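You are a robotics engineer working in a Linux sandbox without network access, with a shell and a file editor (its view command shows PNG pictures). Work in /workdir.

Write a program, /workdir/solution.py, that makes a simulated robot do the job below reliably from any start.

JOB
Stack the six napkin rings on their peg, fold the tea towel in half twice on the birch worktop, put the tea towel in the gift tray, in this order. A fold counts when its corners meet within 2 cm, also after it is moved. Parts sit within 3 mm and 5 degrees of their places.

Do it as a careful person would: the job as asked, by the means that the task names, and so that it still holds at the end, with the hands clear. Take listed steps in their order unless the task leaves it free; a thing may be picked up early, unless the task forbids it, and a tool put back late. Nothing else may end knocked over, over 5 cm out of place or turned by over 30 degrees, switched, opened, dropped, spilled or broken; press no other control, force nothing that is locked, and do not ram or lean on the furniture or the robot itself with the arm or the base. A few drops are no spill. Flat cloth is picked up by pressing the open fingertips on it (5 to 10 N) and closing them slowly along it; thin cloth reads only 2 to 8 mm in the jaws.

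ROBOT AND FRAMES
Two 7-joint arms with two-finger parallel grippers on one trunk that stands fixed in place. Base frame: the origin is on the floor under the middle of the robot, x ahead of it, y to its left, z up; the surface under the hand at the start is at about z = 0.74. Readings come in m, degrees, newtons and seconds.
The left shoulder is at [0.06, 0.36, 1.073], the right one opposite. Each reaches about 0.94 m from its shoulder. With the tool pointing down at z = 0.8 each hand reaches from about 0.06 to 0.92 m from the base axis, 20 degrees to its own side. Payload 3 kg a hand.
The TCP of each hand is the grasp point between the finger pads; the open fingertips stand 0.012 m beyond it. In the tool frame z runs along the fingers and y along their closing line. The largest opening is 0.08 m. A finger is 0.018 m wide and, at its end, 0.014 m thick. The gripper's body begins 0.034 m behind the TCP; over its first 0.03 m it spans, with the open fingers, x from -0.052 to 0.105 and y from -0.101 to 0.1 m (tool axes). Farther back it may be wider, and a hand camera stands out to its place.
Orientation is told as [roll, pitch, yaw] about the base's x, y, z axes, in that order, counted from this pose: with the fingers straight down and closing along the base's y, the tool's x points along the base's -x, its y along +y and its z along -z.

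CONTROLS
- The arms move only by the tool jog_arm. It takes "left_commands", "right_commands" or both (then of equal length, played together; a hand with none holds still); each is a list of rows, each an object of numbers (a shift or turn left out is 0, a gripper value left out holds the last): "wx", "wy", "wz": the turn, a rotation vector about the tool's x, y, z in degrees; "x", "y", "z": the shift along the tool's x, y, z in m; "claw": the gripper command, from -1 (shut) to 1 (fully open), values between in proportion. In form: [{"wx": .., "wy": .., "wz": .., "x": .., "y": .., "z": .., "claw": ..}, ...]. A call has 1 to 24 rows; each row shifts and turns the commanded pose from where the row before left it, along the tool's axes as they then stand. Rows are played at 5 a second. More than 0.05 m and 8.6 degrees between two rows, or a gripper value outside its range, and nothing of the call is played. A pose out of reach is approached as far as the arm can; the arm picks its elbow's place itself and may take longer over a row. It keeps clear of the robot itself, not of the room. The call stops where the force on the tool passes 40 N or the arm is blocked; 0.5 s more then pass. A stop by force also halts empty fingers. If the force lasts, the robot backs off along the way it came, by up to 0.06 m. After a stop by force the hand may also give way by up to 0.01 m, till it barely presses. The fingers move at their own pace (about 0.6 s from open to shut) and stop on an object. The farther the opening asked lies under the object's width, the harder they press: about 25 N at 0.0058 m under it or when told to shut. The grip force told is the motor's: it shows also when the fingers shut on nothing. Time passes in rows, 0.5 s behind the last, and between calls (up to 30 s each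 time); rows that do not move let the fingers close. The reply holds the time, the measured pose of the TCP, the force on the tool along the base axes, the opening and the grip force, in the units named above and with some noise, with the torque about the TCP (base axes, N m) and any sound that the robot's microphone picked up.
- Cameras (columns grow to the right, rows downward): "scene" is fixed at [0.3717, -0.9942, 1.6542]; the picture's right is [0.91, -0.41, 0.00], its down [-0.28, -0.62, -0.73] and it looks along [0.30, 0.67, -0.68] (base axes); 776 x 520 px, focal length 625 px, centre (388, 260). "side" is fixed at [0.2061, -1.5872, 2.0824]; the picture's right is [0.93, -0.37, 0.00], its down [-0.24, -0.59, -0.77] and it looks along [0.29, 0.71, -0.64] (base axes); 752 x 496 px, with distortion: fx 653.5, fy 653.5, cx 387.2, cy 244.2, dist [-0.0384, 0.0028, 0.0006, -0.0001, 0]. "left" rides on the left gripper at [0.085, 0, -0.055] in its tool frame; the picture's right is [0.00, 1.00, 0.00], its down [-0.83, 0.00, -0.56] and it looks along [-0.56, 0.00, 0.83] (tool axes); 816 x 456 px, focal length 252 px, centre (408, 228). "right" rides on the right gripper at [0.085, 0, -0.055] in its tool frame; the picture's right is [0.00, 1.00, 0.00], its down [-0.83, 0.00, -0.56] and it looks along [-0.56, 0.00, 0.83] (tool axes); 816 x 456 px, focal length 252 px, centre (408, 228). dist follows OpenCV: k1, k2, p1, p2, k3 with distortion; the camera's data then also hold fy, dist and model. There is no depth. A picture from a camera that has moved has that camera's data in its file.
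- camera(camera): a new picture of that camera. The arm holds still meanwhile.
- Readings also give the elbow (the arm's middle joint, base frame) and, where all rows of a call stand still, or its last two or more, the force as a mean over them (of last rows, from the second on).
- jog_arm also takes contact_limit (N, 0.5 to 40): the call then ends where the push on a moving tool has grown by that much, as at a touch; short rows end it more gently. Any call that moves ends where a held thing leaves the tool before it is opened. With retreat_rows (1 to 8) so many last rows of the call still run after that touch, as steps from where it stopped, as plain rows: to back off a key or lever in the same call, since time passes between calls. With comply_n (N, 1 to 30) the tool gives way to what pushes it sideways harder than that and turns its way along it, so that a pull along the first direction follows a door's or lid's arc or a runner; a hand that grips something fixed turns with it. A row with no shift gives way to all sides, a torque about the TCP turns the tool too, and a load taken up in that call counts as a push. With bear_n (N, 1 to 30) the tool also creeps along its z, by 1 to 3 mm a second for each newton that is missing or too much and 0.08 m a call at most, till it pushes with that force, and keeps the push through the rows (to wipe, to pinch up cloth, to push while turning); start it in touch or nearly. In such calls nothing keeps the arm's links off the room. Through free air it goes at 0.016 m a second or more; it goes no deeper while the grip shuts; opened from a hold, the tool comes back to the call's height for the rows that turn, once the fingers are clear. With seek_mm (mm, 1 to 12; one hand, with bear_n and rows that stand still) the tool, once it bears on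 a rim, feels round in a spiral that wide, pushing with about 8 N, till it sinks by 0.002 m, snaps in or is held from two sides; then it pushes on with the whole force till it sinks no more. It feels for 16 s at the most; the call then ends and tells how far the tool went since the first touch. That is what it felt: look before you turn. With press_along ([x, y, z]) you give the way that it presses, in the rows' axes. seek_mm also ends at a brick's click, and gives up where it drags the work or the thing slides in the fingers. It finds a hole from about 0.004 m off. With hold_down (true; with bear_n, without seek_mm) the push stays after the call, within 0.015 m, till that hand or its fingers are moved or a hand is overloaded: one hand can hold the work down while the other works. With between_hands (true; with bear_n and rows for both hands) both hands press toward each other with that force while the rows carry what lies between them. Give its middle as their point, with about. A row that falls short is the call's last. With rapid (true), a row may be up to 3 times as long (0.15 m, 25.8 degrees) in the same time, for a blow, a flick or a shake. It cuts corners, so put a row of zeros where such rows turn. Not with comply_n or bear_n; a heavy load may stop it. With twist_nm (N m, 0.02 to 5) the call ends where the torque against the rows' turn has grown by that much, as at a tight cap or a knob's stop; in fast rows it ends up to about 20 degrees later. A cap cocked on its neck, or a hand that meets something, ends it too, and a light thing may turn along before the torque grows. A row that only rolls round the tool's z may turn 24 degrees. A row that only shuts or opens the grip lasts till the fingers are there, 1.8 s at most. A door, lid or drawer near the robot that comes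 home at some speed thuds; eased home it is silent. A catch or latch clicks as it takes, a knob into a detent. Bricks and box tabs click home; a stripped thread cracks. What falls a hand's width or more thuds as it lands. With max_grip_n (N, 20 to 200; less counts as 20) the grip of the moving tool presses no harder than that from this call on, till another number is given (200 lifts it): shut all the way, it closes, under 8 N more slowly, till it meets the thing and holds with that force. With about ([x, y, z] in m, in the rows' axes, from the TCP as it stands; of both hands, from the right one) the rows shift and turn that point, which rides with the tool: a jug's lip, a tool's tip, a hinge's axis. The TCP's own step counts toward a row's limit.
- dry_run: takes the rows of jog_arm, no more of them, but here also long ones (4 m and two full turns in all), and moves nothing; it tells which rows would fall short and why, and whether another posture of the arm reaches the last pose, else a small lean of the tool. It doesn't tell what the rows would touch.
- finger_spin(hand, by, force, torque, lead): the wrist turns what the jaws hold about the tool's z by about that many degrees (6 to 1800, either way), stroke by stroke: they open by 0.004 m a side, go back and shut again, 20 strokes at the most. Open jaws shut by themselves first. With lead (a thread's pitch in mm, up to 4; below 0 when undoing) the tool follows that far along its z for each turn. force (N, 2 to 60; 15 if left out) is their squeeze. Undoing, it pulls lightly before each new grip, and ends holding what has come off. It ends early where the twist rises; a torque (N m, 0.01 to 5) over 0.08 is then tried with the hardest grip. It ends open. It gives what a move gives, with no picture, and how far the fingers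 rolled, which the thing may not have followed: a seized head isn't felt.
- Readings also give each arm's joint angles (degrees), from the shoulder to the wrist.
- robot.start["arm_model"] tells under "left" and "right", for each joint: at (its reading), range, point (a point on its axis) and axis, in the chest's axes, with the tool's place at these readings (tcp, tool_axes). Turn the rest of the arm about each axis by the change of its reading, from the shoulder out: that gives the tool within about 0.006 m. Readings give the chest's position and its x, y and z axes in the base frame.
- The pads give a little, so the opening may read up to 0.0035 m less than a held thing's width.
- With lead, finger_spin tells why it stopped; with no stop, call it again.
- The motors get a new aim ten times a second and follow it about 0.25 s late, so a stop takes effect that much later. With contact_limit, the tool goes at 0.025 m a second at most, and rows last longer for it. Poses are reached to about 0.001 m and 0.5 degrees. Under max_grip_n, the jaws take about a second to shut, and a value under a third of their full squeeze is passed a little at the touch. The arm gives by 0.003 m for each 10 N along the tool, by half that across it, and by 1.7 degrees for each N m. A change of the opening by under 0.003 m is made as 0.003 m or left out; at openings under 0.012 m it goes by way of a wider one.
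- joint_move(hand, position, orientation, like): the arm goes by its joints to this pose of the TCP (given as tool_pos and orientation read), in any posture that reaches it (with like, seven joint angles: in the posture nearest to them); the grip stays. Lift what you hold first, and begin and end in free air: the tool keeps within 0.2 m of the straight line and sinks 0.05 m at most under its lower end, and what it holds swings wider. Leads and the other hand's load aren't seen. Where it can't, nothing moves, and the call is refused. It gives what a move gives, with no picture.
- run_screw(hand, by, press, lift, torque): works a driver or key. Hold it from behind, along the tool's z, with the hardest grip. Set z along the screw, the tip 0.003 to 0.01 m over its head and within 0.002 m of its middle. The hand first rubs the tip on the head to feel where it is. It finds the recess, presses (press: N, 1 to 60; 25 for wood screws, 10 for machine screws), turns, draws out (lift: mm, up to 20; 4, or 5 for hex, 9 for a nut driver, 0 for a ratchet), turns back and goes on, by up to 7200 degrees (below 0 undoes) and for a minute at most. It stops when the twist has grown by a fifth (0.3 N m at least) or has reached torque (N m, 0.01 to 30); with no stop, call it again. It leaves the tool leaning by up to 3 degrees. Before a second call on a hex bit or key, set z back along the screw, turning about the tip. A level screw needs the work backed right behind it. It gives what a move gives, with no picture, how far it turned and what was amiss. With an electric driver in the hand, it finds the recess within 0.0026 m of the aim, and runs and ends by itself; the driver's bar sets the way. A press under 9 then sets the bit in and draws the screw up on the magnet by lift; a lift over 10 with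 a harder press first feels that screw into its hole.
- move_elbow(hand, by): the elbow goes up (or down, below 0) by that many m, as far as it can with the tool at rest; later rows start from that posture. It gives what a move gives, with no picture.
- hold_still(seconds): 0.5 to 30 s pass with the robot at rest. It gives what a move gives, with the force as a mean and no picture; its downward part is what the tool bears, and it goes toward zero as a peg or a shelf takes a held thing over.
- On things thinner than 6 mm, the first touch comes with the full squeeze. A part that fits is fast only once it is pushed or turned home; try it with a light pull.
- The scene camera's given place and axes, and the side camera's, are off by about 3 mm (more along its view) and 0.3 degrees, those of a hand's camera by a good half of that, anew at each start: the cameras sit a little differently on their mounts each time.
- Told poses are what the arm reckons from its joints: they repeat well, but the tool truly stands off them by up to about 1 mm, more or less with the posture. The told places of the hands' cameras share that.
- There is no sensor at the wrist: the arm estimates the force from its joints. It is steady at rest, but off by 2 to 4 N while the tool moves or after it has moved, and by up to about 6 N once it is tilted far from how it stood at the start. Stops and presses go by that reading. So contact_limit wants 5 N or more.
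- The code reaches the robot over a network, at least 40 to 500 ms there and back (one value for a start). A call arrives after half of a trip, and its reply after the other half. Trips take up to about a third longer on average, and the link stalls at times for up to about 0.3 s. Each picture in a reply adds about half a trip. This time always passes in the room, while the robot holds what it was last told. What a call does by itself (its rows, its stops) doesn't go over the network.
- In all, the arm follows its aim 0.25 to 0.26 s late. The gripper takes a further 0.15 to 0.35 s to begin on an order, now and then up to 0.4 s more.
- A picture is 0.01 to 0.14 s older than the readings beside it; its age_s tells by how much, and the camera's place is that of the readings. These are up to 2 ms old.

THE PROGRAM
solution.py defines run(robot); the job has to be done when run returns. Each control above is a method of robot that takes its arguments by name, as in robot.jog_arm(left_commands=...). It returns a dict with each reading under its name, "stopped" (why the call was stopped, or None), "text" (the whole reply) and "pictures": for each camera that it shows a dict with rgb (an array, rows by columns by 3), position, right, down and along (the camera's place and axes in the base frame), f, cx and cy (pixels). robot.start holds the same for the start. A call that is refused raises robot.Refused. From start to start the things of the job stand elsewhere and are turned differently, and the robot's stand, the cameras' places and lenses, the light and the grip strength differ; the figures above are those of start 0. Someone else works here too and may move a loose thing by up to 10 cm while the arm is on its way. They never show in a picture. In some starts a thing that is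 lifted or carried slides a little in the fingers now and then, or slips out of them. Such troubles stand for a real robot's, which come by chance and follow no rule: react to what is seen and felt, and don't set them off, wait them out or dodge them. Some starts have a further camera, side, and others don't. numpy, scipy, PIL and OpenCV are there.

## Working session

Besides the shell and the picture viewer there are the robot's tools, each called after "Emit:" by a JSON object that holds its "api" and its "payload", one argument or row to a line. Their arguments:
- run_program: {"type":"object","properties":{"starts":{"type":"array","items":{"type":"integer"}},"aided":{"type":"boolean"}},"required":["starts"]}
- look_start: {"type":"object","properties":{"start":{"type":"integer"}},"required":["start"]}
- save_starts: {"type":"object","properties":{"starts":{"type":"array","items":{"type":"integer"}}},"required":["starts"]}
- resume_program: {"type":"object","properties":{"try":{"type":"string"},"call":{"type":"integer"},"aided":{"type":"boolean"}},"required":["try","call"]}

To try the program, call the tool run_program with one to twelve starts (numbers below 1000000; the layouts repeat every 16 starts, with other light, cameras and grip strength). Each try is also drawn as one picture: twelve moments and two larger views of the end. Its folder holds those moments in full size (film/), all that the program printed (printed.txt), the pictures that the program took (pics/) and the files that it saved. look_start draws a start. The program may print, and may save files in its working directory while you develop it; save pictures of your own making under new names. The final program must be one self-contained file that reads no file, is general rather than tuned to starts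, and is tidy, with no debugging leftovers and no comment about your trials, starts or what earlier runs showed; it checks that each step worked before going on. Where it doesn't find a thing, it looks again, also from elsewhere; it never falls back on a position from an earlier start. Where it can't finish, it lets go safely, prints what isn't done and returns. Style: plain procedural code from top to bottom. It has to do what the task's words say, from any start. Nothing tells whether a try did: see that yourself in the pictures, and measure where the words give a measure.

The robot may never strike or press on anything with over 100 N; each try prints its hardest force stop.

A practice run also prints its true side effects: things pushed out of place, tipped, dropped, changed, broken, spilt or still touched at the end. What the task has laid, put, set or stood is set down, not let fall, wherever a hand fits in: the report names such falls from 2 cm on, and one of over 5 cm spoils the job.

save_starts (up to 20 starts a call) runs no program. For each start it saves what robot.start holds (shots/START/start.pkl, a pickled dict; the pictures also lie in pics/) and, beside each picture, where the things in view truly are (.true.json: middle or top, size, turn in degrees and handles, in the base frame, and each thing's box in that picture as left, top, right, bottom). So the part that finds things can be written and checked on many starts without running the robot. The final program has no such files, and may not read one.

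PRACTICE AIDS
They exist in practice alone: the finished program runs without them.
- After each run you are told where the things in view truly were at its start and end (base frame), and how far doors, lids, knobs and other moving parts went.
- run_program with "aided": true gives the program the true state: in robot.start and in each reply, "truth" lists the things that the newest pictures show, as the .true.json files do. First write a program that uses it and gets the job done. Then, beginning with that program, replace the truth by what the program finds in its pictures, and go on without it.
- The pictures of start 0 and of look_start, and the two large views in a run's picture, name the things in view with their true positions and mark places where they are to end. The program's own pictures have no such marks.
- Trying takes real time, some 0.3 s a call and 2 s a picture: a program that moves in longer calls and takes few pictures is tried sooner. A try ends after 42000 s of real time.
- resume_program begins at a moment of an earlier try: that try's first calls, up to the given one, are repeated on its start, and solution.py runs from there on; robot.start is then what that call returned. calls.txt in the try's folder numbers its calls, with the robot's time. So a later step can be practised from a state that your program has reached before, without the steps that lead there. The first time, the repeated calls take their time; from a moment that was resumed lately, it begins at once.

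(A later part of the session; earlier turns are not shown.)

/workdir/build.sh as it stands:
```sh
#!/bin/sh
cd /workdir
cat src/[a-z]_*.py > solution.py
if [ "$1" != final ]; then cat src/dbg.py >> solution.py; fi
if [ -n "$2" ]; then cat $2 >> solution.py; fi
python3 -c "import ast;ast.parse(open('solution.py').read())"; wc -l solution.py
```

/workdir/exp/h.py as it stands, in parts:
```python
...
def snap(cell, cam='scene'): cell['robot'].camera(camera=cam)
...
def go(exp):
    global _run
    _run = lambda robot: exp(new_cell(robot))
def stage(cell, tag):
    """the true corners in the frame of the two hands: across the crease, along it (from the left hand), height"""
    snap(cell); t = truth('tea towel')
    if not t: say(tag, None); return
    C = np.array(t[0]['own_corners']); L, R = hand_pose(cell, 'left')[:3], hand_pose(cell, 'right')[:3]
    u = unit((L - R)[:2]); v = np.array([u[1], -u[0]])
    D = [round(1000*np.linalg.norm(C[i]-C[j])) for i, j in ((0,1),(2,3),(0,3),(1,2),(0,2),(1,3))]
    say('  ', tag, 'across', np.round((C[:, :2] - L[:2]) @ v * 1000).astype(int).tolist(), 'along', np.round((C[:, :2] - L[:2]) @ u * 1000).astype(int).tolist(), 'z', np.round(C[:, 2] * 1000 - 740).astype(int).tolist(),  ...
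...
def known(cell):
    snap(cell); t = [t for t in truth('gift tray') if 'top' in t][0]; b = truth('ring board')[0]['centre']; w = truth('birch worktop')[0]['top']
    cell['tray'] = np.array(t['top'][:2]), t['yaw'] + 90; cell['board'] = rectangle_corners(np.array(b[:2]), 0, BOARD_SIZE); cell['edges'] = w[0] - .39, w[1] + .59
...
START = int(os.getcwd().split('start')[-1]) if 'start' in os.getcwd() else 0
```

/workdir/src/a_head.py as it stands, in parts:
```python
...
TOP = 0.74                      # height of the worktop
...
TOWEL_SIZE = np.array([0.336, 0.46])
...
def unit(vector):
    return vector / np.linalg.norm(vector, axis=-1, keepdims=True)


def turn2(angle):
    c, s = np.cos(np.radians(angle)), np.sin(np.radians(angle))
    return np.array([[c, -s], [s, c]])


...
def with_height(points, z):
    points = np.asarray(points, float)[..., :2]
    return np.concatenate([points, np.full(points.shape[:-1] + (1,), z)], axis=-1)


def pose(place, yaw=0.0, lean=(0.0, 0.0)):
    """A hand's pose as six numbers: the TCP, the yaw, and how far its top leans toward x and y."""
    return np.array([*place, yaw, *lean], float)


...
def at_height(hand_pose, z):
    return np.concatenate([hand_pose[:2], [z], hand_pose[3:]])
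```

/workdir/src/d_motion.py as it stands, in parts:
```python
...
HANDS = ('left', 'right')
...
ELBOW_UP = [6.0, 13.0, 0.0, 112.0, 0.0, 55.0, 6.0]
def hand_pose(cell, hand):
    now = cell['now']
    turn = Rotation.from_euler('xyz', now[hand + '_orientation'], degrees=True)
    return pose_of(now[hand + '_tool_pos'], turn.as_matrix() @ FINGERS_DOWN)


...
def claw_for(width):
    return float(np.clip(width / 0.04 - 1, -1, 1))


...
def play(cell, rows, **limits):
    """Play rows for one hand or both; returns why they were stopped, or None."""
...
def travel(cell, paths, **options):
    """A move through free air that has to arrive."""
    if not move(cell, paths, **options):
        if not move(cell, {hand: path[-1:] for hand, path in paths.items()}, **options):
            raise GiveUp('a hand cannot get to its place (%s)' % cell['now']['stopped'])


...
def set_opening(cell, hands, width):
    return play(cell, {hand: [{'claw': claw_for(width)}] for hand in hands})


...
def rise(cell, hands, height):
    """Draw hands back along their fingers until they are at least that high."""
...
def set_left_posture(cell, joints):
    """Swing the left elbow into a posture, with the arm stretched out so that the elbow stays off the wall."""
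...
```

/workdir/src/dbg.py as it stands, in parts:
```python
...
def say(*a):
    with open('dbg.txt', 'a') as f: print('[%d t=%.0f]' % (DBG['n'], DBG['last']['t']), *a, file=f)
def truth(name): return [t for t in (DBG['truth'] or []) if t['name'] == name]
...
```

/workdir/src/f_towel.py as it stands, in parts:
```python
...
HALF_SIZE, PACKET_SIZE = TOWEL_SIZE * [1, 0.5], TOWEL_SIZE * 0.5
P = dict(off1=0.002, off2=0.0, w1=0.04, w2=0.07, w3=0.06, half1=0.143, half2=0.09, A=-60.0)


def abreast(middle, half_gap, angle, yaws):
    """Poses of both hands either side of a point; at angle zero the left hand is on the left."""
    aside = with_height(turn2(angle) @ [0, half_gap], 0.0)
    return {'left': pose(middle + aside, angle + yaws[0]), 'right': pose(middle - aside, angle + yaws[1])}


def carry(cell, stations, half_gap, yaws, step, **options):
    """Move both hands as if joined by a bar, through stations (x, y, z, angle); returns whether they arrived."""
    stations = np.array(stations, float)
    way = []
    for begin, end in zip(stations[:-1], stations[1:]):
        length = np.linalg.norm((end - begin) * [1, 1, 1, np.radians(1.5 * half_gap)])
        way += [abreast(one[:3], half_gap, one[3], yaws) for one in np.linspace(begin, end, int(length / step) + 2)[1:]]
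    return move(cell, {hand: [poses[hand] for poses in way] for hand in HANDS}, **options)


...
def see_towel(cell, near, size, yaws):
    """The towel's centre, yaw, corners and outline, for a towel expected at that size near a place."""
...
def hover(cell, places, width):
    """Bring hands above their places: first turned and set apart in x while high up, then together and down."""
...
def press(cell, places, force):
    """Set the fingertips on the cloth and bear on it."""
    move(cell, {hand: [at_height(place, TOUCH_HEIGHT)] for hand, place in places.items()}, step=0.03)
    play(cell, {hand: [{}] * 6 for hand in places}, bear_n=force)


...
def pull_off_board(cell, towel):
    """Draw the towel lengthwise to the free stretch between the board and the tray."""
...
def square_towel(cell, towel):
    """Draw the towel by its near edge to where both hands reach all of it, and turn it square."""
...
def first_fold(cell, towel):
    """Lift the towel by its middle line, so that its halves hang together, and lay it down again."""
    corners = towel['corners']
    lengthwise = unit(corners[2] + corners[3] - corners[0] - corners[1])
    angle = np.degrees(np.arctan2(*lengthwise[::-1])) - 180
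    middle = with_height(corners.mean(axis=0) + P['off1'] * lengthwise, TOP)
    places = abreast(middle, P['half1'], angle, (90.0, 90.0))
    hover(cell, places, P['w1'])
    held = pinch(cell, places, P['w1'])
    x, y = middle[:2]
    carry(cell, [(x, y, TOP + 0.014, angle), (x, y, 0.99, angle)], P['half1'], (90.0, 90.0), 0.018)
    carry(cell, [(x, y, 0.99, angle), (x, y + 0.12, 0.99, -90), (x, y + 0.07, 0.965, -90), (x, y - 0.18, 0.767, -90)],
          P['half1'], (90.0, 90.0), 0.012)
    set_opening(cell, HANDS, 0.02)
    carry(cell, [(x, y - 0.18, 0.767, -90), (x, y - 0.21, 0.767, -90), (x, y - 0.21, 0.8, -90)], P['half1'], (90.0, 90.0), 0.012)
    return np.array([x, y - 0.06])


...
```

View /workdir/view/a.png

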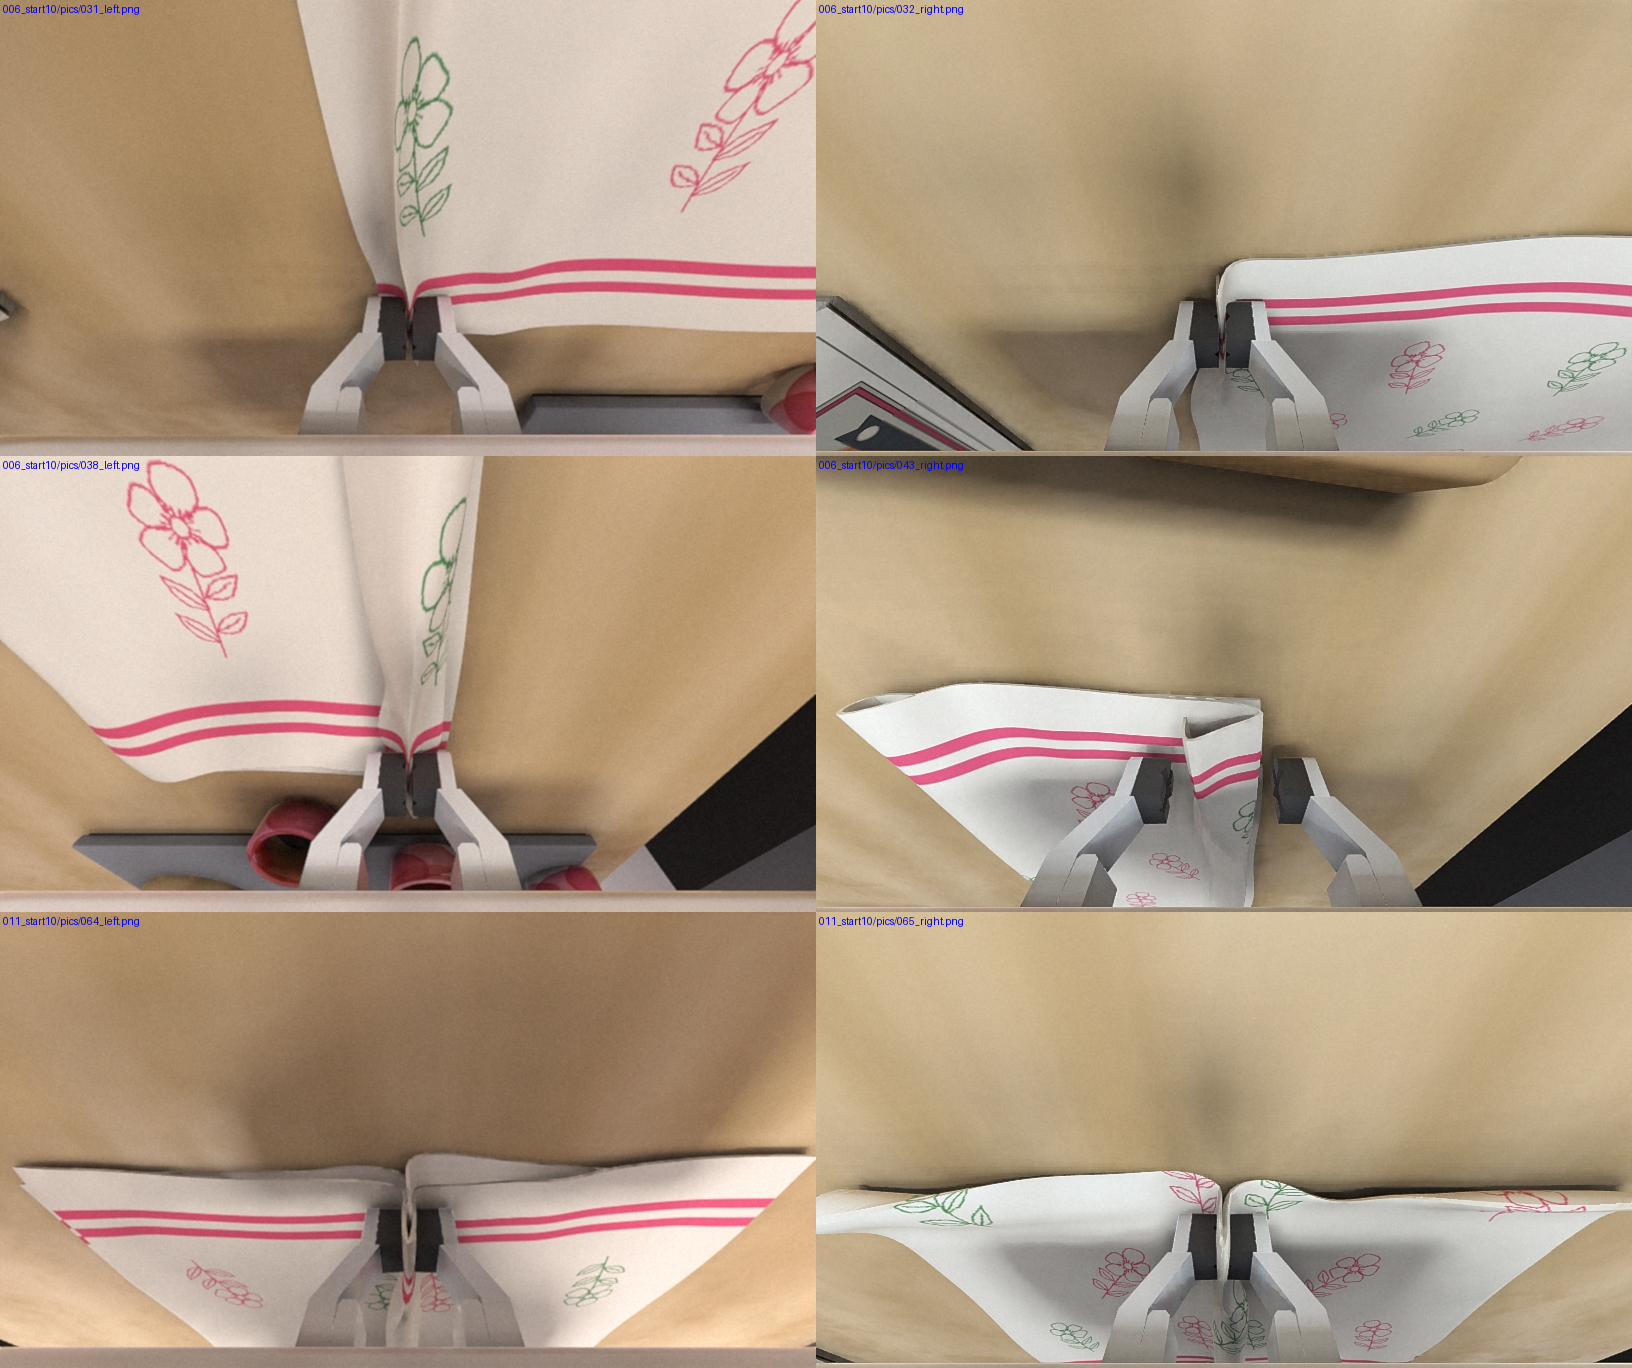

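```bash
cd /workdir; python3 - <<'E'
import re
s=open('src/f_towel.py').read()
s=s.replace("P = dict(off1=0.002, off2=0.0, w1=0.04, w2=0.07, w3=0.06, half1=0.143, half2=0.09, A=-60.0)","P = dict(off1=0.006, off2=0.0, w1=0.042, w2=0.08, w3=0.06, half1=0.138, half2=0.09, A=-60.0)")
s=s.replace('''def abreast(middle, half_gap, angle, yaws):
    """Poses of both hands either side of a point; at angle zero the left hand is on the left."""
    aside = with_height(turn2(angle) @ [0, half_gap], 0.0)
    return {'left': pose(middle + aside, angle + yaws[0]), 'right': pose(middle - aside, angle + yaws[1])}''','''def abreast(middle, half_gap, angle, yaws, lean=0.0):
    """Poses of both hands either side of a point; at angle zero the left hand is on the left."""
    aside, ahead = with_height(turn2(angle) @ [0, half_gap], 0.0), turn2(angle) @ [lean, 0]
    return {'left': pose(middle + aside, angle + yaws[0], ahead), 'right': pose(middle - aside, angle + yaws[1], ahead)}''')
s=s.replace('''        length = np.linalg.norm((end - begin) * [1, 1, 1, np.radians(1.5 * half_gap)])
        way += [abreast(one[:3], half_gap, one[3], yaws) for one''','''        length = np.linalg.norm((end - begin) * [1, 1, 1, np.radians(1.5 * half_gap), 0.003][:len(end)])
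        way += [abreast(one[:3], half_gap, one[3], yaws, *one[4:]) for one''')
s=s.replace('''    carry(cell, [(x, y, 0.99, angle), (x, y + 0.12, 0.99, -90), (x, y + 0.07, 0.965, -90), (x, y - 0.18, 0.767, -90)],
          P['half1'], (90.0, 90.0), 0.012)
    set_opening(cell, HANDS, 0.02)
    carry(cell, [(x, y - 0.18, 0.767, -90), (x, y - 0.21, 0.767, -90), (x, y - 0.21, 0.8, -90)], P['half1'], (90.0, 90.0), 0.012)
    return np.array([x, y - 0.06])''','''    carry(cell, [(x, y, 0.99, angle), (0.535, 0.195, 0.99, -90), (0.535, 0.155, 0.965, -90), (0.535, -0.085, 0.767, -90)],
          P['half1'], (90.0, 90.0), 0.012)
    set_opening(cell, HANDS, 0.02)
    carry(cell, [(0.535, -0.085, 0.767, -90), (0.535, -0.11, 0.767, -90), (0.535, -0.11, 0.8, -90)], P['half1'], (90.0, 90.0), 0.012)
    return np.array([0.535, 0.02])''')
open('src/f_towel.py','w').write(s)
E
cat > exp/x5.py <<'E'
def upto_half(cell):
    known(cell); set_left_posture(cell, ELBOW_UP)
    towel = see_towel(cell, np.array([0.64, 0.08]), TOWEL_SIZE, range(-45, 46, 3))
    if pull_off_board(cell, towel):
        towel = see_towel(cell, towel['centre'] - [0, 0.07], TOWEL_SIZE, range(-45, 46, 3))
    towel = see_towel(cell, square_towel(cell, towel), TOWEL_SIZE, range(-45, 46, 3))
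    return see_towel(cell, first_fold(cell, towel), HALF_SIZE, range(-45, 46, 3))
def corners_now(cell):
    snap(cell); C = np.array(truth('tea towel')[0]['own_corners'])[:, :2]; return C
def close_rows(w, step): return [{'claw': claw_for(g)} for g in np.arange(w - step, 0.011, -step)] + [{'claw': -1.0}, {}]
def test_pinch(cell, cfg, undo):
    w, f, step, mode, hl, hr = cfg
    C = corners_now(cell); far = C[:, 0] > C[:, 0].mean()
    across = unit(C[far].mean(0) - C[~far].mean(0)); angle = np.degrees(np.arctan2(*across[::-1])); Q = turn2(angle)
    L = C.mean(0) + Q @ [0, -hl]; R = C.mean(0) + Q @ [0, -0.228 + hr]
    places = {'left': pose(with_height(L, TOP), angle - 90), 'right': pose(with_height(R, TOP), angle + 90)}
    if hand_pose(cell, 'left')[2] > .9: hover(cell, places, w)
    else: travel(cell, {h: [at_height(p, .79)] for h, p in places.items()}, width=w)
    say('TEST', cfg)
    if mode == 'both':
        press(cell, places, f); stage(cell, 'press'); say('   z', [round(hand_pose(cell, h)[2], 4) for h in HANDS], [cell['now'][h + '_force'][2] for h in HANDS])
        play(cell, {h: close_rows(w, step) for h in HANDS}, bear_n=f)
    else:
        press(cell, {'right': places['right']}, f); stage(cell, 'press')
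        play(cell, {'right': close_rows(w, step)}, bear_n=f); stage(cell, 'first')
        wl = mode
        set_opening(cell, ['left'], wl)
        press(cell, {'left': places['left']}, f)
        play(cell, {'left': close_rows(wl, step)}, bear_n=f)
    stage(cell, 'pinch'); snap(cell, 'left')
    if undo:
        play(cell, {h: [{'claw': claw_for(g)} for g in list(np.arange(0.012, w, 0.008)) + [min(w + .006, .08)]] for h in HANDS}, bear_n=7)
        rise(cell, HANDS, .79)
    return (L + R) / 2, np.linalg.norm(L - R) / 2, angle
CFG = [(.045, 7, .006, 'both', .025, .027), (.045, 10, .006, 'both', .025, .027), (.045, 12, .006, 'both', .025, .027),
       (.08, 7, .006, 'both', .025, .027), (.08, 10, .006, 'both', .025, .027), (.08, 12, .006, 'both', .025, .027),
       (.045, 9, .006, .04, .025, .015), (.08, 9, .006, .06, .025, .015), (.08, 9, .012, 'both', .025, .027),
       (.08, 9, .004, 'both', .025, .027), (.045, 9, .006, 'both', .006, .012), (.08, 9, .006, 'both', .006, .012)]
def exp(cell):
    k = (START - 202) // 16 * 2 + (START % 16 == 14)
    towel = upto_half(cell)
    for j in (0, 5): test_pinch(cell, CFG[(k + j) % 12], True)
    mid, half, angle = test_pinch(cell, CFG[[3, 4, 5, 7, 11, 9][k % 6]], False)
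    A = -60; end = np.array([0.60, -0.11]); Y = (-90., 90.)
    def st(back, z, lean=0): return (*(end - back * turn2(A)[:, 0]), z, A, lean)
    carry(cell, [(*mid, TOP + .014, angle), (*mid, .92, angle)], half, Y, .015); stage(cell, 'hang')
    last = (*mid, .92, angle, 0)
    LAYS = [[st(.21, .92), st(.17, .885), st(0, .772)], [st(.27, .92), st(.15, .88), st(.04, .80), st(0, .765)],
            [st(.21, .92), st(.17, .885, 25), st(0, .772, 25)], [st(.21, .92), st(.19, .89), st(.08, .79), st(0, .76)]]
    for j in range(3):
        n = (k + j) % 4; way = LAYS[n]
        carry(cell, [last, st(.1, .92)] + way if j else [last] + way, half, Y, .014); stage(cell, 'lay%d' % n); snap(cell, 'left'); last = way[-1]
go(exp)
E
cat exp/h.py exp/x5.py > /tmp/x.py; ./build.sh dbg /tmp/x.py
```

```text
1167 solution.py
```

Emit:
{"api": "run_program", "payload": {
  "starts": [202,206,218,222,234,238,250,254,266,270,282,286],
  "aided": true
}}

```text
start 202: the program ran to its end; ended at 196 s after 83 calls; force stops 0; side effects: fair towel is still touched; picture: runs/021_start202/film.png
truly, at the start (base frame, m): napkin ring middle [0.302, 0.423, 0.758], turned 164.0 degrees; napkin ring middle [0.28, 0.53, 0.754], turned 173.0 degrees; napkin ring middle [0.397, 0.393, 0.758], turned -40.0 degrees; napkin ring middle [0.404, 0.497, 0.758], turned -60.0 degrees; napkin ring middle [0.469, 0.359, 0.754], turned -175.0 degrees; napkin ring middle [0.483, 0.531, 0.758], turned 170.0 degrees; tea towel middle [0.664, 0.173, 0.741], its own corners [[0.82, 0.418, 0.741], [0.485, 0.395, 0.752], [0.512, -0.063, 0.741], [0.845, -0.042, 0.747]], 100% lying open; birch worktop top [0.648, 0.09, 0.74], turned -90.0 degrees; gift tray top [0.5, -0.345, 0.744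], turned -96.0 degrees; wooden peg middle [0.57, 0.455, 0.818], turned -90.0 degrees; ring board middle [0.453, 0.455, 0.744], turned -90.0 degrees
truly, at the end (base frame, m): napkin ring middle [0.302, 0.423, 0.758], turned 164.0 degrees; napkin ring middle [0.28, 0.53, 0.754], turned 173.0 degrees; napkin ring middle [0.397, 0.393, 0.758], turned -40.0 degrees; napkin ring middle [0.404, 0.497, 0.758], turned -60.0 degrees; napkin ring middle [0.469, 0.359, 0.754], turned -174.0 degrees; napkin ring middle [0.483, 0.531, 0.758], turned 170.0 degrees; tea towel middle [0.552, -0.031, 0.764], its own corners [[0.616, 0.081, 0.741], [0.614, 0.088, 0.744], [0.598, 0.088, 0.743], [0.599, 0.088, 0.741]], 21% lying open; birch worktop top [0.648, 0.09, 0.74], turned -90.0 degrees; gift tray top [0.5, -0.345, 0.744], turned -96.0 degrees; gift tray middle [0.5, -0.345, 0.752], turned -96.0 degrees; card leaflet middle [0.942, 0.09, 0.873], turned -90.0 degrees

start 206: the program ran to its end; ended at 169 s after 88 calls; force stops 0; side effects: fair towel is still touched; picture: runs/021_start206/film.png
truly, at the start (base frame, m): napkin ring middle [0.381, 0.271, 0.755], turned 112.0 degrees; napkin ring middle [0.426, 0.347, 0.758], turned 160.0 degrees; napkin ring middle [0.469, 0.216, 0.755], turned 92.0 degrees; napkin ring middle [0.504, 0.347, 0.758], turned -60.0 degrees; napkin ring middle [0.581, 0.263, 0.759], turned 9.0 degrees; napkin ring middle [0.582, 0.347, 0.758], turned 80.0 degrees; tea towel middle [0.667, 0.009, 0.741], its own corners [[0.865, 0.223, 0.741], [0.53, 0.259, 0.75], [0.476, -0.197, 0.741], [0.81, -0.235, 0.741]], 100% lying open; birch worktop top [0.748, -0.06, 0.74], turned -90.0 degrees; gift tray top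 [0.567, -0.487, 0.744], turned -85.0 degrees; wooden peg middle [0.67, 0.305, 0.818], turned -90.0 degrees; ring board middle [0.553, 0.305, 0.744], turned -90.0 degrees; gift tray middle [0.567, -0.487, 0.752], turned -85.0 degrees
truly, at the end (base frame, m): napkin ring middle [0.381, 0.271, 0.755], turned 112.0 degrees; napkin ring middle [0.426, 0.347, 0.758], turned 160.0 degrees; napkin ring middle [0.469, 0.216, 0.755], turned 92.0 degrees; napkin ring middle [0.504, 0.347, 0.758], turned -60.0 degrees; napkin ring middle [0.582, 0.262, 0.758], turned 10.0 degrees; napkin ring middle [0.582, 0.347, 0.758], turned 80.0 degrees; tea towel middle [0.566, -0.049, 0.75], its own corners [[0.597, 0.075, 0.741], [0.642, 0.068, 0.741], [0.592, 0.086, 0.741], [0.618, 0.067, 0.743]], 25% lying open; birch worktop top [0.748, -0.06, 0.74], turned -90.0 degrees; gift tray top [0.567, -0.487, 0.744], turned -85.0 degrees; gift tray middle [0.567, -0.487, 0.752], turned -85.0 degrees; wooden peg middle [0.67, 0.305, 0.818], turned -90.0 degrees; ring board middle [0.553, 0.305, 0.744], turned -90.0 degrees; card leaflet middle [1.042, -0.06, 0.873], turned -90.0 degrees

start 218: the program ran to its end; ended at 190 s after 87 calls; force stops 0; side effects: fair towel is still touched; picture: runs/021_start218/film.png
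truly, at the start (base frame, m): napkin ring middle [0.302, 0.423, 0.758], turned 164.0 degrees; napkin ring middle [0.28, 0.53, 0.754], turned 173.0 degrees; napkin ring middle [0.397, 0.393, 0.758], turned -40.0 degrees; napkin ring middle [0.404, 0.497, 0.758], turned -60.0 degrees; napkin ring middle [0.469, 0.359, 0.754], turned -175.0 degrees; napkin ring middle [0.483, 0.531, 0.758], turned 170.0 degrees; tea towel middle [0.664, 0.173, 0.741], its own corners [[0.82, 0.418, 0.741], [0.485, 0.395, 0.752], [0.512, -0.063, 0.741], [0.845, -0.042, 0.747]], 100% lying open; birch worktop top [0.648, 0.09, 0.74], turned -90.0 degrees; gift tray top [0.5, -0.345, 0.744], turned -96.0 degrees; ring board middle [0.453, 0.455, 0.744], turned -90.0 degrees; wooden peg middle [0.57, 0.455, 0.818], turned -90.0 degrees; card leaflet middle [0.942, 0.09, 0.873], turned -90.0 degrees
truly, at the end (base frame, m): napkin ring middle [0.302, 0.423, 0.758], turned 164.0 degrees; napkin ring middle [0.28, 0.53, 0.754], turned 173.0 degrees; napkin ring middle [0.397, 0.393, 0.758], turned -40.0 degrees; napkin ring middle [0.404, 0.497, 0.758], turned -60.0 degrees; napkin ring middle [0.469, 0.359, 0.754], turned -174.0 degrees; napkin ring middle [0.483, 0.531, 0.758], turned 170.0 degrees; tea towel middle [0.585, -0.065, 0.75], its own corners [[0.628, 0.063, 0.741], [0.659, 0.047, 0.749], [0.612, 0.06, 0.741], [0.642, 0.033, 0.748]], 23% lying open; birch worktop top [0.648, 0.09, 0.74], turned -90.0 degrees; gift tray top [0.5, -0.345, 0.744], turned -96.0 degrees; gift tray middle [0.5, -0.345, 0.752], turned -96.0 degrees; card leaflet middle [0.942, 0.09, 0.873], turned -90.0 degrees

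start 222: the program ran to its end; ended at 174 s after 89 calls; force stops 0; side effects: fair towel is still touched; picture: runs/021_start222/film.png
truly, at the start (base frame, m): napkin ring middle [0.381, 0.271, 0.755], turned 112.0 degrees; napkin ring middle [0.426, 0.347, 0.758], turned 160.0 degrees; napkin ring middle [0.469, 0.216, 0.755], turned 92.0 degrees; napkin ring middle [0.504, 0.347, 0.758], turned -60.0 degrees; napkin ring middle [0.581, 0.263, 0.759], turned 9.0 degrees; napkin ring middle [0.582, 0.347, 0.758], turned 80.0 degrees; tea towel middle [0.667, 0.009, 0.741], its own corners [[0.865, 0.223, 0.741], [0.53, 0.259, 0.75], [0.476, -0.197, 0.741], [0.81, -0.235, 0.741]], 100% lying open; birch worktop top [0.748, -0.06, 0.74], turned -90.0 degrees; gift tray top [0.567, -0.487, 0.744], turned -85.0 degrees; wooden peg middle [0.67, 0.305, 0.818], turned -90.0 degrees; ring board middle [0.553, 0.305, 0.744], turned -90.0 degrees
truly, at the end (base frame, m): napkin ring middle [0.381, 0.271, 0.755], turned 112.0 degrees; napkin ring middle [0.426, 0.347, 0.758], turned 160.0 degrees; napkin ring middle [0.469, 0.216, 0.755], turned 92.0 degrees; napkin ring middle [0.504, 0.347, 0.758], turned -60.0 degrees; napkin ring middle [0.582, 0.262, 0.758], turned 10.0 degrees; napkin ring middle [0.582, 0.347, 0.758], turned 80.0 degrees; tea towel middle [0.573, -0.058, 0.747], its own corners [[0.619, 0.066, 0.741], [0.64, 0.064, 0.743], [0.61, 0.072, 0.744], [0.62, 0.065, 0.743]], 25% lying open; birch worktop top [0.748, -0.06, 0.74], turned -90.0 degrees; gift tray top [0.567, -0.487, 0.744], turned -85.0 degrees; gift tray middle [0.567, -0.487, 0.752], turned -85.0 degrees; card leaflet middle [1.042, -0.06, 0.873],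 turned -90.0 degrees; wooden peg middle [0.67, 0.305, 0.818], turned -90.0 degrees; ring board middle [0.553, 0.305, 0.744], turned -90.0 degrees

start 234: the program ran to its end; ended at 179 s after 83 calls; force stops 0; side effects: fair towel is still touched; picture: runs/021_start234/film.png
truly, at the start (base frame, m): napkin ring middle [0.302, 0.423, 0.758], turned 164.0 degrees; napkin ring middle [0.28, 0.531, 0.754], turned 173.0 degrees; napkin ring middle [0.397, 0.393, 0.758], turned -40.0 degrees; napkin ring middle [0.404, 0.497, 0.758], turned -60.0 degrees; napkin ring middle [0.469, 0.359, 0.754], turned -175.0 degrees; napkin ring middle [0.483, 0.531, 0.758], turned 170.0 degrees; tea towel middle [0.664, 0.173, 0.741], its own corners [[0.82, 0.418, 0.741], [0.484, 0.395, 0.752], [0.512, -0.063, 0.741], [0.845, -0.041, 0.747]], 100% lying open; birch worktop top [0.648, 0.09, 0.74], turned -90.0 degrees; gift tray top [0.5, -0.344, 0.744], turned -96.0 degrees; wooden peg middle [0.57, 0.455, 0.818], turned -90.0 degrees; ring board middle [0.453, 0.455, 0.744], turned -90.0 degrees
truly, at the end (base frame, m): napkin ring middle [0.302, 0.423, 0.758], turned 164.0 degrees; napkin ring middle [0.28, 0.531, 0.754], turned 173.0 degrees; napkin ring middle [0.397, 0.393, 0.758], turned -40.0 degrees; napkin ring middle [0.404, 0.497, 0.758], turned -60.0 degrees; napkin ring middle [0.469, 0.359, 0.754], turned -174.0 degrees; napkin ring middle [0.483, 0.531, 0.758], turned 170.0 degrees; tea towel middle [0.557, -0.038, 0.76], its own corners [[0.623, 0.057, 0.741], [0.626, 0.08, 0.743], [0.586, 0.086, 0.741], [0.616, 0.073, 0.745]], 23% lying open; birch worktop top [0.648, 0.09, 0.74], turned -90.0 degrees; gift tray top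 [0.5, -0.344, 0.744], turned -96.0 degrees; gift tray middle [0.5, -0.344, 0.752], turned -96.0 degrees; card leaflet middle [0.942, 0.09, 0.873], turned -90.0 degrees

start 238: the program ran to its end; ended at 176 s after 83 calls; force stops 0; side effects: fair towel is still touched; picture: runs/021_start238/film.png
truly, at the start (base frame, m): napkin ring middle [0.381, 0.271, 0.755], turned 112.0 degrees; napkin ring middle [0.426, 0.347, 0.758], turned 160.0 degrees; napkin ring middle [0.469, 0.216, 0.755], turned 92.0 degrees; napkin ring middle [0.504, 0.347, 0.758], turned -60.0 degrees; napkin ring middle [0.581, 0.263, 0.759], turned 9.0 degrees; napkin ring middle [0.582, 0.347, 0.758], turned 80.0 degrees; tea towel middle [0.667, 0.009, 0.741], its own corners [[0.864, 0.223, 0.741], [0.53, 0.259, 0.75], [0.476, -0.197, 0.741], [0.81, -0.235, 0.741]], 100% lying open; birch worktop top [0.748, -0.06, 0.74], turned -90.0 degrees; gift tray top [0.567, -0.487, 0.744], turned -85.0 degrees; wooden peg middle [0.67, 0.305, 0.818], turned -90.0 degrees; ring board middle [0.553, 0.305, 0.744], turned -90.0 degrees
truly, at the end (base frame, m): napkin ring middle [0.381, 0.271, 0.755], turned 112.0 degrees; napkin ring middle [0.426, 0.347, 0.758], turned 160.0 degrees; napkin ring middle [0.469, 0.216, 0.755], turned 92.0 degrees; napkin ring middle [0.504, 0.347, 0.758], turned -60.0 degrees; napkin ring middle [0.582, 0.262, 0.758], turned 10.0 degrees; napkin ring middle [0.582, 0.347, 0.758], turned 80.0 degrees; tea towel middle [0.566, -0.052, 0.754], its own corners [[0.615, 0.067, 0.741], [0.614, 0.071, 0.746], [0.607, 0.077, 0.743], [0.601, 0.074, 0.742]], 23% lying open; birch worktop top [0.748, -0.06, 0.74], turned -90.0 degrees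; gift tray top [0.567, -0.487, 0.744], turned -85.0 degrees; wooden peg middle [0.67, 0.305, 0.818], turned -90.0 degrees; gift tray middle [0.567, -0.487, 0.752], turned -85.0 degrees; ring board middle [0.553, 0.305, 0.744], turned -90.0 degrees; card leaflet middle [1.042, -0.06, 0.873], turned -90.0 degrees

start 250: the program ran to its end; ended at 166 s after 87 calls; force stops 0; side effects: fair towel is still touched; picture: runs/021_start250/film.png
truly, at the start (base frame, m): napkin ring middle [0.302, 0.423, 0.758], turned 164.0 degrees; napkin ring middle [0.28, 0.53, 0.754], turned 173.0 degrees; napkin ring middle [0.397, 0.393, 0.758], turned -40.0 degrees; napkin ring middle [0.404, 0.497, 0.758], turned -60.0 degrees; napkin ring middle [0.469, 0.359, 0.754], turned -175.0 degrees; napkin ring middle [0.483, 0.531, 0.758], turned 170.0 degrees; tea towel middle [0.664, 0.173, 0.741], its own corners [[0.82, 0.418, 0.741], [0.485, 0.395, 0.752], [0.512, -0.063, 0.741], [0.845, -0.042, 0.747]], 100% lying open; birch worktop top [0.648, 0.09, 0.74], turned -90.0 degrees; gift tray top [0.5, -0.345, 0.744], turned -96.0 degrees; ring board middle [0.453, 0.455, 0.744], turned -90.0 degrees; wooden peg middle [0.57, 0.455, 0.818], turned -90.0 degrees; card leaflet middle [0.942, 0.09, 0.873], turned -90.0 degrees
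truly, at the end (base frame, m): napkin ring middle [0.302, 0.423, 0.758], turned 164.0 degrees; napkin ring middle [0.28, 0.53, 0.754], turned 173.0 degrees; napkin ring middle [0.397, 0.393, 0.758], turned -40.0 degrees; napkin ring middle [0.404, 0.497, 0.758], turned -60.0 degrees; napkin ring middle [0.469, 0.359, 0.754], turned -174.0 degrees; napkin ring middle [0.483, 0.531, 0.758], turned 170.0 degrees; tea towel middle [0.589, -0.058, 0.749], its own corners [[0.664, 0.059, 0.741], [0.627, 0.049, 0.745], [0.645, 0.055, 0.745], [0.639, 0.085, 0.745]], 25% lying open; birch worktop top [0.648, 0.09, 0.74], turned -90.0 degrees; gift tray top [0.5, -0.345, 0.744], turned -96.0 degrees; gift tray middle [0.5, -0.345, 0.752], turned -96.0 degrees; card leaflet middle [0.942, 0.09, 0.873], turned -90.0 degrees

start 254: the program ran to its end; ended at 177 s after 89 calls; force stops 0; side effects: fair towel is still touched; picture: runs/021_start254/film.png
truly, at the start (base frame, m): napkin ring middle [0.381, 0.271, 0.755], turned 112.0 degrees; napkin ring middle [0.426, 0.347, 0.758], turned 160.0 degrees; napkin ring middle [0.469, 0.216, 0.755], turned 92.0 degrees; napkin ring middle [0.504, 0.347, 0.758], turned -60.0 degrees; napkin ring middle [0.581, 0.263, 0.759], turned 9.0 degrees; napkin ring middle [0.582, 0.347, 0.758], turned 80.0 degrees; tea towel middle [0.667, 0.009, 0.741], its own corners [[0.865, 0.223, 0.741], [0.53, 0.259, 0.75], [0.476, -0.197, 0.741], [0.81, -0.235, 0.741]], 100% lying open; birch worktop top [0.748, -0.06, 0.74], turned -90.0 degrees; gift tray top [0.567, -0.487, 0.744], turned -85.0 degrees; wooden peg middle [0.67, 0.305, 0.818], turned -90.0 degrees; ring board middle [0.553, 0.305, 0.744],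 turned -90.0 degrees; gift tray middle [0.567, -0.487, 0.752], turned -85.0 degrees
truly, at the end (base frame, m): napkin ring middle [0.381, 0.271, 0.755], turned 112.0 degrees; napkin ring middle [0.426, 0.347, 0.758], turned 160.0 degrees; napkin ring middle [0.469, 0.216, 0.755], turned 92.0 degrees; napkin ring middle [0.504, 0.347, 0.758], turned -60.0 degrees; napkin ring middle [0.582, 0.262, 0.758], turned 10.0 degrees; napkin ring middle [0.582, 0.347, 0.758], turned 80.0 degrees; tea towel middle [0.576, -0.062, 0.748], its own corners [[0.614, 0.048, 0.741], [0.65, 0.046, 0.743], [0.621, 0.079, 0.741], [0.644, 0.056, 0.741]], 25% lying open; birch worktop top [0.748, -0.06, 0.74], turned -90.0 degrees; gift tray top [0.567, -0.487, 0.744], turned -85.0 degrees; gift tray middle [0.567, -0.487, 0.752], turned -85.0 degrees; card leaflet middle [1.042, -0.06, 0.873], turned -90.0 degrees; wooden peg middle [0.67, 0.305, 0.818], turned -90.0 degrees; ring board middle [0.553, 0.305, 0.744], turned -90.0 degrees

start 266: the program ran to its end; ended at 180 s after 83 calls; force stops 0; side effects: fair towel is still touched; picture: runs/021_start266/film.png
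truly, at the start (base frame, m): napkin ring middle [0.302, 0.423, 0.758], turned 164.0 degrees; napkin ring middle [0.28, 0.531, 0.754], turned 173.0 degrees; napkin ring middle [0.397, 0.393, 0.758], turned -40.0 degrees; napkin ring middle [0.404, 0.497, 0.758], turned -60.0 degrees; napkin ring middle [0.469, 0.359, 0.754], turned -175.0 degrees; napkin ring middle [0.483, 0.531, 0.758], turned 170.0 degrees; tea towel middle [0.664, 0.173, 0.741], its own corners [[0.82, 0.418, 0.741], [0.484, 0.395, 0.752], [0.512, -0.063, 0.741], [0.845, -0.041, 0.747]], 100% lying open; birch worktop top [0.648, 0.09, 0.74], turned -90.0 degrees; gift tray top [0.5, -0.344, 0.744], turned -96.0 degrees; wooden peg middle [0.57, 0.455, 0.818], turned -90.0 degrees; ring board middle [0.453, 0.455, 0.744], turned -90.0 degrees
truly, at the end (base frame, m): napkin ring middle [0.302, 0.423, 0.758], turned 164.0 degrees; napkin ring middle [0.28, 0.531, 0.754], turned 173.0 degrees; napkin ring middle [0.397, 0.393, 0.758], turned -40.0 degrees; napkin ring middle [0.404, 0.497, 0.758], turned -60.0 degrees; napkin ring middle [0.469, 0.359, 0.754], turned -174.0 degrees; napkin ring middle [0.483, 0.531, 0.758], turned 170.0 degrees; tea towel middle [0.556, -0.04, 0.761], its own corners [[0.624, 0.072, 0.741], [0.616, 0.082, 0.744], [0.601, 0.083, 0.742], [0.602, 0.08, 0.741]], 22% lying open; birch worktop top [0.648, 0.09, 0.74], turned -90.0 degrees; gift tray top [0.5, -0.344, 0.744], turned -96.0 degrees; gift tray middle [0.5, -0.344, 0.752], turned -96.0 degrees; card leaflet middle [0.942, 0.09, 0.873], turned -90.0 degrees

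start 270: the program ran to its end; ended at 169 s after 88 calls; force stops 0; side effects: fair towel is still touched; picture: runs/021_start270/film.png
truly, at the start (base frame, m): napkin ring middle [0.381, 0.271, 0.755], turned 112.0 degrees; napkin ring middle [0.426, 0.347, 0.758], turned 160.0 degrees; napkin ring middle [0.469, 0.216, 0.755], turned 92.0 degrees; napkin ring middle [0.504, 0.347, 0.758], turned -60.0 degrees; napkin ring middle [0.581, 0.263, 0.759], turned 9.0 degrees; napkin ring middle [0.582, 0.347, 0.758], turned 80.0 degrees; tea towel middle [0.667, 0.009, 0.741], its own corners [[0.864, 0.223, 0.741], [0.53, 0.259, 0.75], [0.476, -0.197, 0.741], [0.81, -0.235, 0.741]], 100% lying open; birch worktop top [0.748, -0.06, 0.74], turned -90.0 degrees; gift tray top [0.567, -0.487, 0.744], turned -85.0 degrees; wooden peg middle [0.67, 0.305, 0.818], turned -90.0 degrees; ring board middle [0.553, 0.305, 0.744], turned -90.0 degrees
truly, at the end (base frame, m): napkin ring middle [0.381, 0.271, 0.755], turned 112.0 degrees; napkin ring middle [0.426, 0.347, 0.758], turned 160.0 degrees; napkin ring middle [0.469, 0.216, 0.755], turned 92.0 degrees; napkin ring middle [0.504, 0.347, 0.758], turned -60.0 degrees; napkin ring middle [0.582, 0.262, 0.758], turned 10.0 degrees; napkin ring middle [0.582, 0.347, 0.758], turned 80.0 degrees; tea towel middle [0.561, -0.047, 0.749], its own corners [[0.614, 0.068, 0.741], [0.602, 0.09, 0.741], [0.585, 0.085, 0.741], [0.601, 0.076, 0.742]], 24% lying open; birch worktop top [0.748, -0.06, 0.74], turned -90.0 degrees; gift tray top [0.567, -0.487, 0.744], turned -85.0 degrees; gift tray middle [0.567, -0.487, 0.752], turned -85.0 degrees; wooden peg middle [0.67, 0.305, 0.818], turned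 -90.0 degrees; ring board middle [0.553, 0.305, 0.744], turned -90.0 degrees; card leaflet middle [1.042, -0.06, 0.873], turned -90.0 degrees

start 282: the program ran to its end; ended at 178 s after 85 calls; force stops 1, the hardest at 62 N; side effects: fair towel is still touched; picture: runs/021_start282/film.png
truly, at the start (base frame, m): napkin ring middle [0.302, 0.423, 0.758], turned 164.0 degrees; napkin ring middle [0.28, 0.531, 0.754], turned 173.0 degrees; napkin ring middle [0.397, 0.393, 0.758], turned -40.0 degrees; napkin ring middle [0.404, 0.497, 0.758], turned -60.0 degrees; napkin ring middle [0.469, 0.359, 0.754], turned -175.0 degrees; napkin ring middle [0.483, 0.531, 0.758], turned 170.0 degrees; tea towel middle [0.664, 0.173, 0.741], its own corners [[0.82, 0.418, 0.741], [0.484, 0.395, 0.752], [0.512, -0.063, 0.741], [0.845, -0.041, 0.747]], 100% lying open; birch worktop top [0.648, 0.09, 0.74], turned -90.0 degrees; gift tray top [0.5, -0.344, 0.744], turned -96.0 degrees; wooden peg middle [0.57, 0.455, 0.818], turned -90.0 degrees; ring board middle [0.453, 0.455, 0.744], turned -90.0 degrees
truly, at the end (base frame, m): napkin ring middle [0.302, 0.423, 0.758], turned 164.0 degrees; napkin ring middle [0.28, 0.531, 0.754], turned 173.0 degrees; napkin ring middle [0.397, 0.393, 0.758], turned -40.0 degrees; napkin ring middle [0.404, 0.497, 0.758], turned -60.0 degrees; napkin ring middle [0.469, 0.359, 0.754], turned -174.0 degrees; napkin ring middle [0.483, 0.531, 0.758], turned 170.0 degrees; tea towel middle [0.63, -0.009, 0.755], its own corners [[0.71, 0.122, 0.741], [0.629, 0.163, 0.741], [0.448, -0.052, 0.741], [0.451, -0.069, 0.741]], 32% lying open; birch worktop top [0.648, 0.09, 0.74], turned -90.0 degrees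; gift tray top [0.501, -0.344, 0.744], turned -96.0 degrees; gift tray middle [0.501, -0.344, 0.752], turned -96.0 degrees; card leaflet middle [0.942, 0.09, 0.873], turned -90.0 degrees

start 286: the program ran to its end; ended at 194 s after 84 calls; force stops 0; side effects: fair towel is still touched; picture: runs/021_start286/film.png
truly, at the start (base frame, m): napkin ring middle [0.381, 0.271, 0.755], turned 112.0 degrees; napkin ring middle [0.426, 0.347, 0.758], turned 160.0 degrees; napkin ring middle [0.469, 0.216, 0.755], turned 92.0 degrees; napkin ring middle [0.504, 0.347, 0.758], turned -60.0 degrees; napkin ring middle [0.581, 0.263, 0.759], turned 9.0 degrees; napkin ring middle [0.582, 0.347, 0.758], turned 80.0 degrees; tea towel middle [0.667, 0.009, 0.741], its own corners [[0.864, 0.223, 0.741], [0.53, 0.259, 0.75], [0.476, -0.197, 0.741], [0.81, -0.235, 0.741]], 100% lying open; birch worktop top [0.748, -0.06, 0.74], turned -90.0 degrees; gift tray top [0.567, -0.487, 0.744], turned -85.0 degrees; wooden peg middle [0.67, 0.305, 0.818], turned -90.0 degrees; ring board middle [0.553, 0.305, 0.744], turned -90.0 degrees
truly, at the end (base frame, m): napkin ring middle [0.381, 0.271, 0.755], turned 112.0 degrees; napkin ring middle [0.426, 0.347, 0.758], turned 160.0 degrees; napkin ring middle [0.469, 0.216, 0.755], turned 92.0 degrees; napkin ring middle [0.504, 0.347, 0.758], turned -60.0 degrees; napkin ring middle [0.582, 0.262, 0.758], turned 10.0 degrees; napkin ring middle [0.582, 0.347, 0.758], turned 80.0 degrees; tea towel middle [0.581, -0.062, 0.747], its own corners [[0.64, 0.065, 0.741], [0.66, 0.046, 0.744], [0.616, 0.055, 0.745], [0.635, 0.047, 0.752]], 22% lying open; birch worktop top [0.748, -0.06, 0.74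], turned -90.0 degrees; gift tray top [0.567, -0.487, 0.744], turned -85.0 degrees; gift tray middle [0.567, -0.487, 0.752], turned -85.0 degrees; card leaflet middle [1.042, -0.06, 0.873], turned -90.0 degrees; wooden peg middle [0.67, 0.305, 0.818], turned -90.0 degrees; ring board middle [0.553, 0.305, 0.744], turned -90.0 degrees
```

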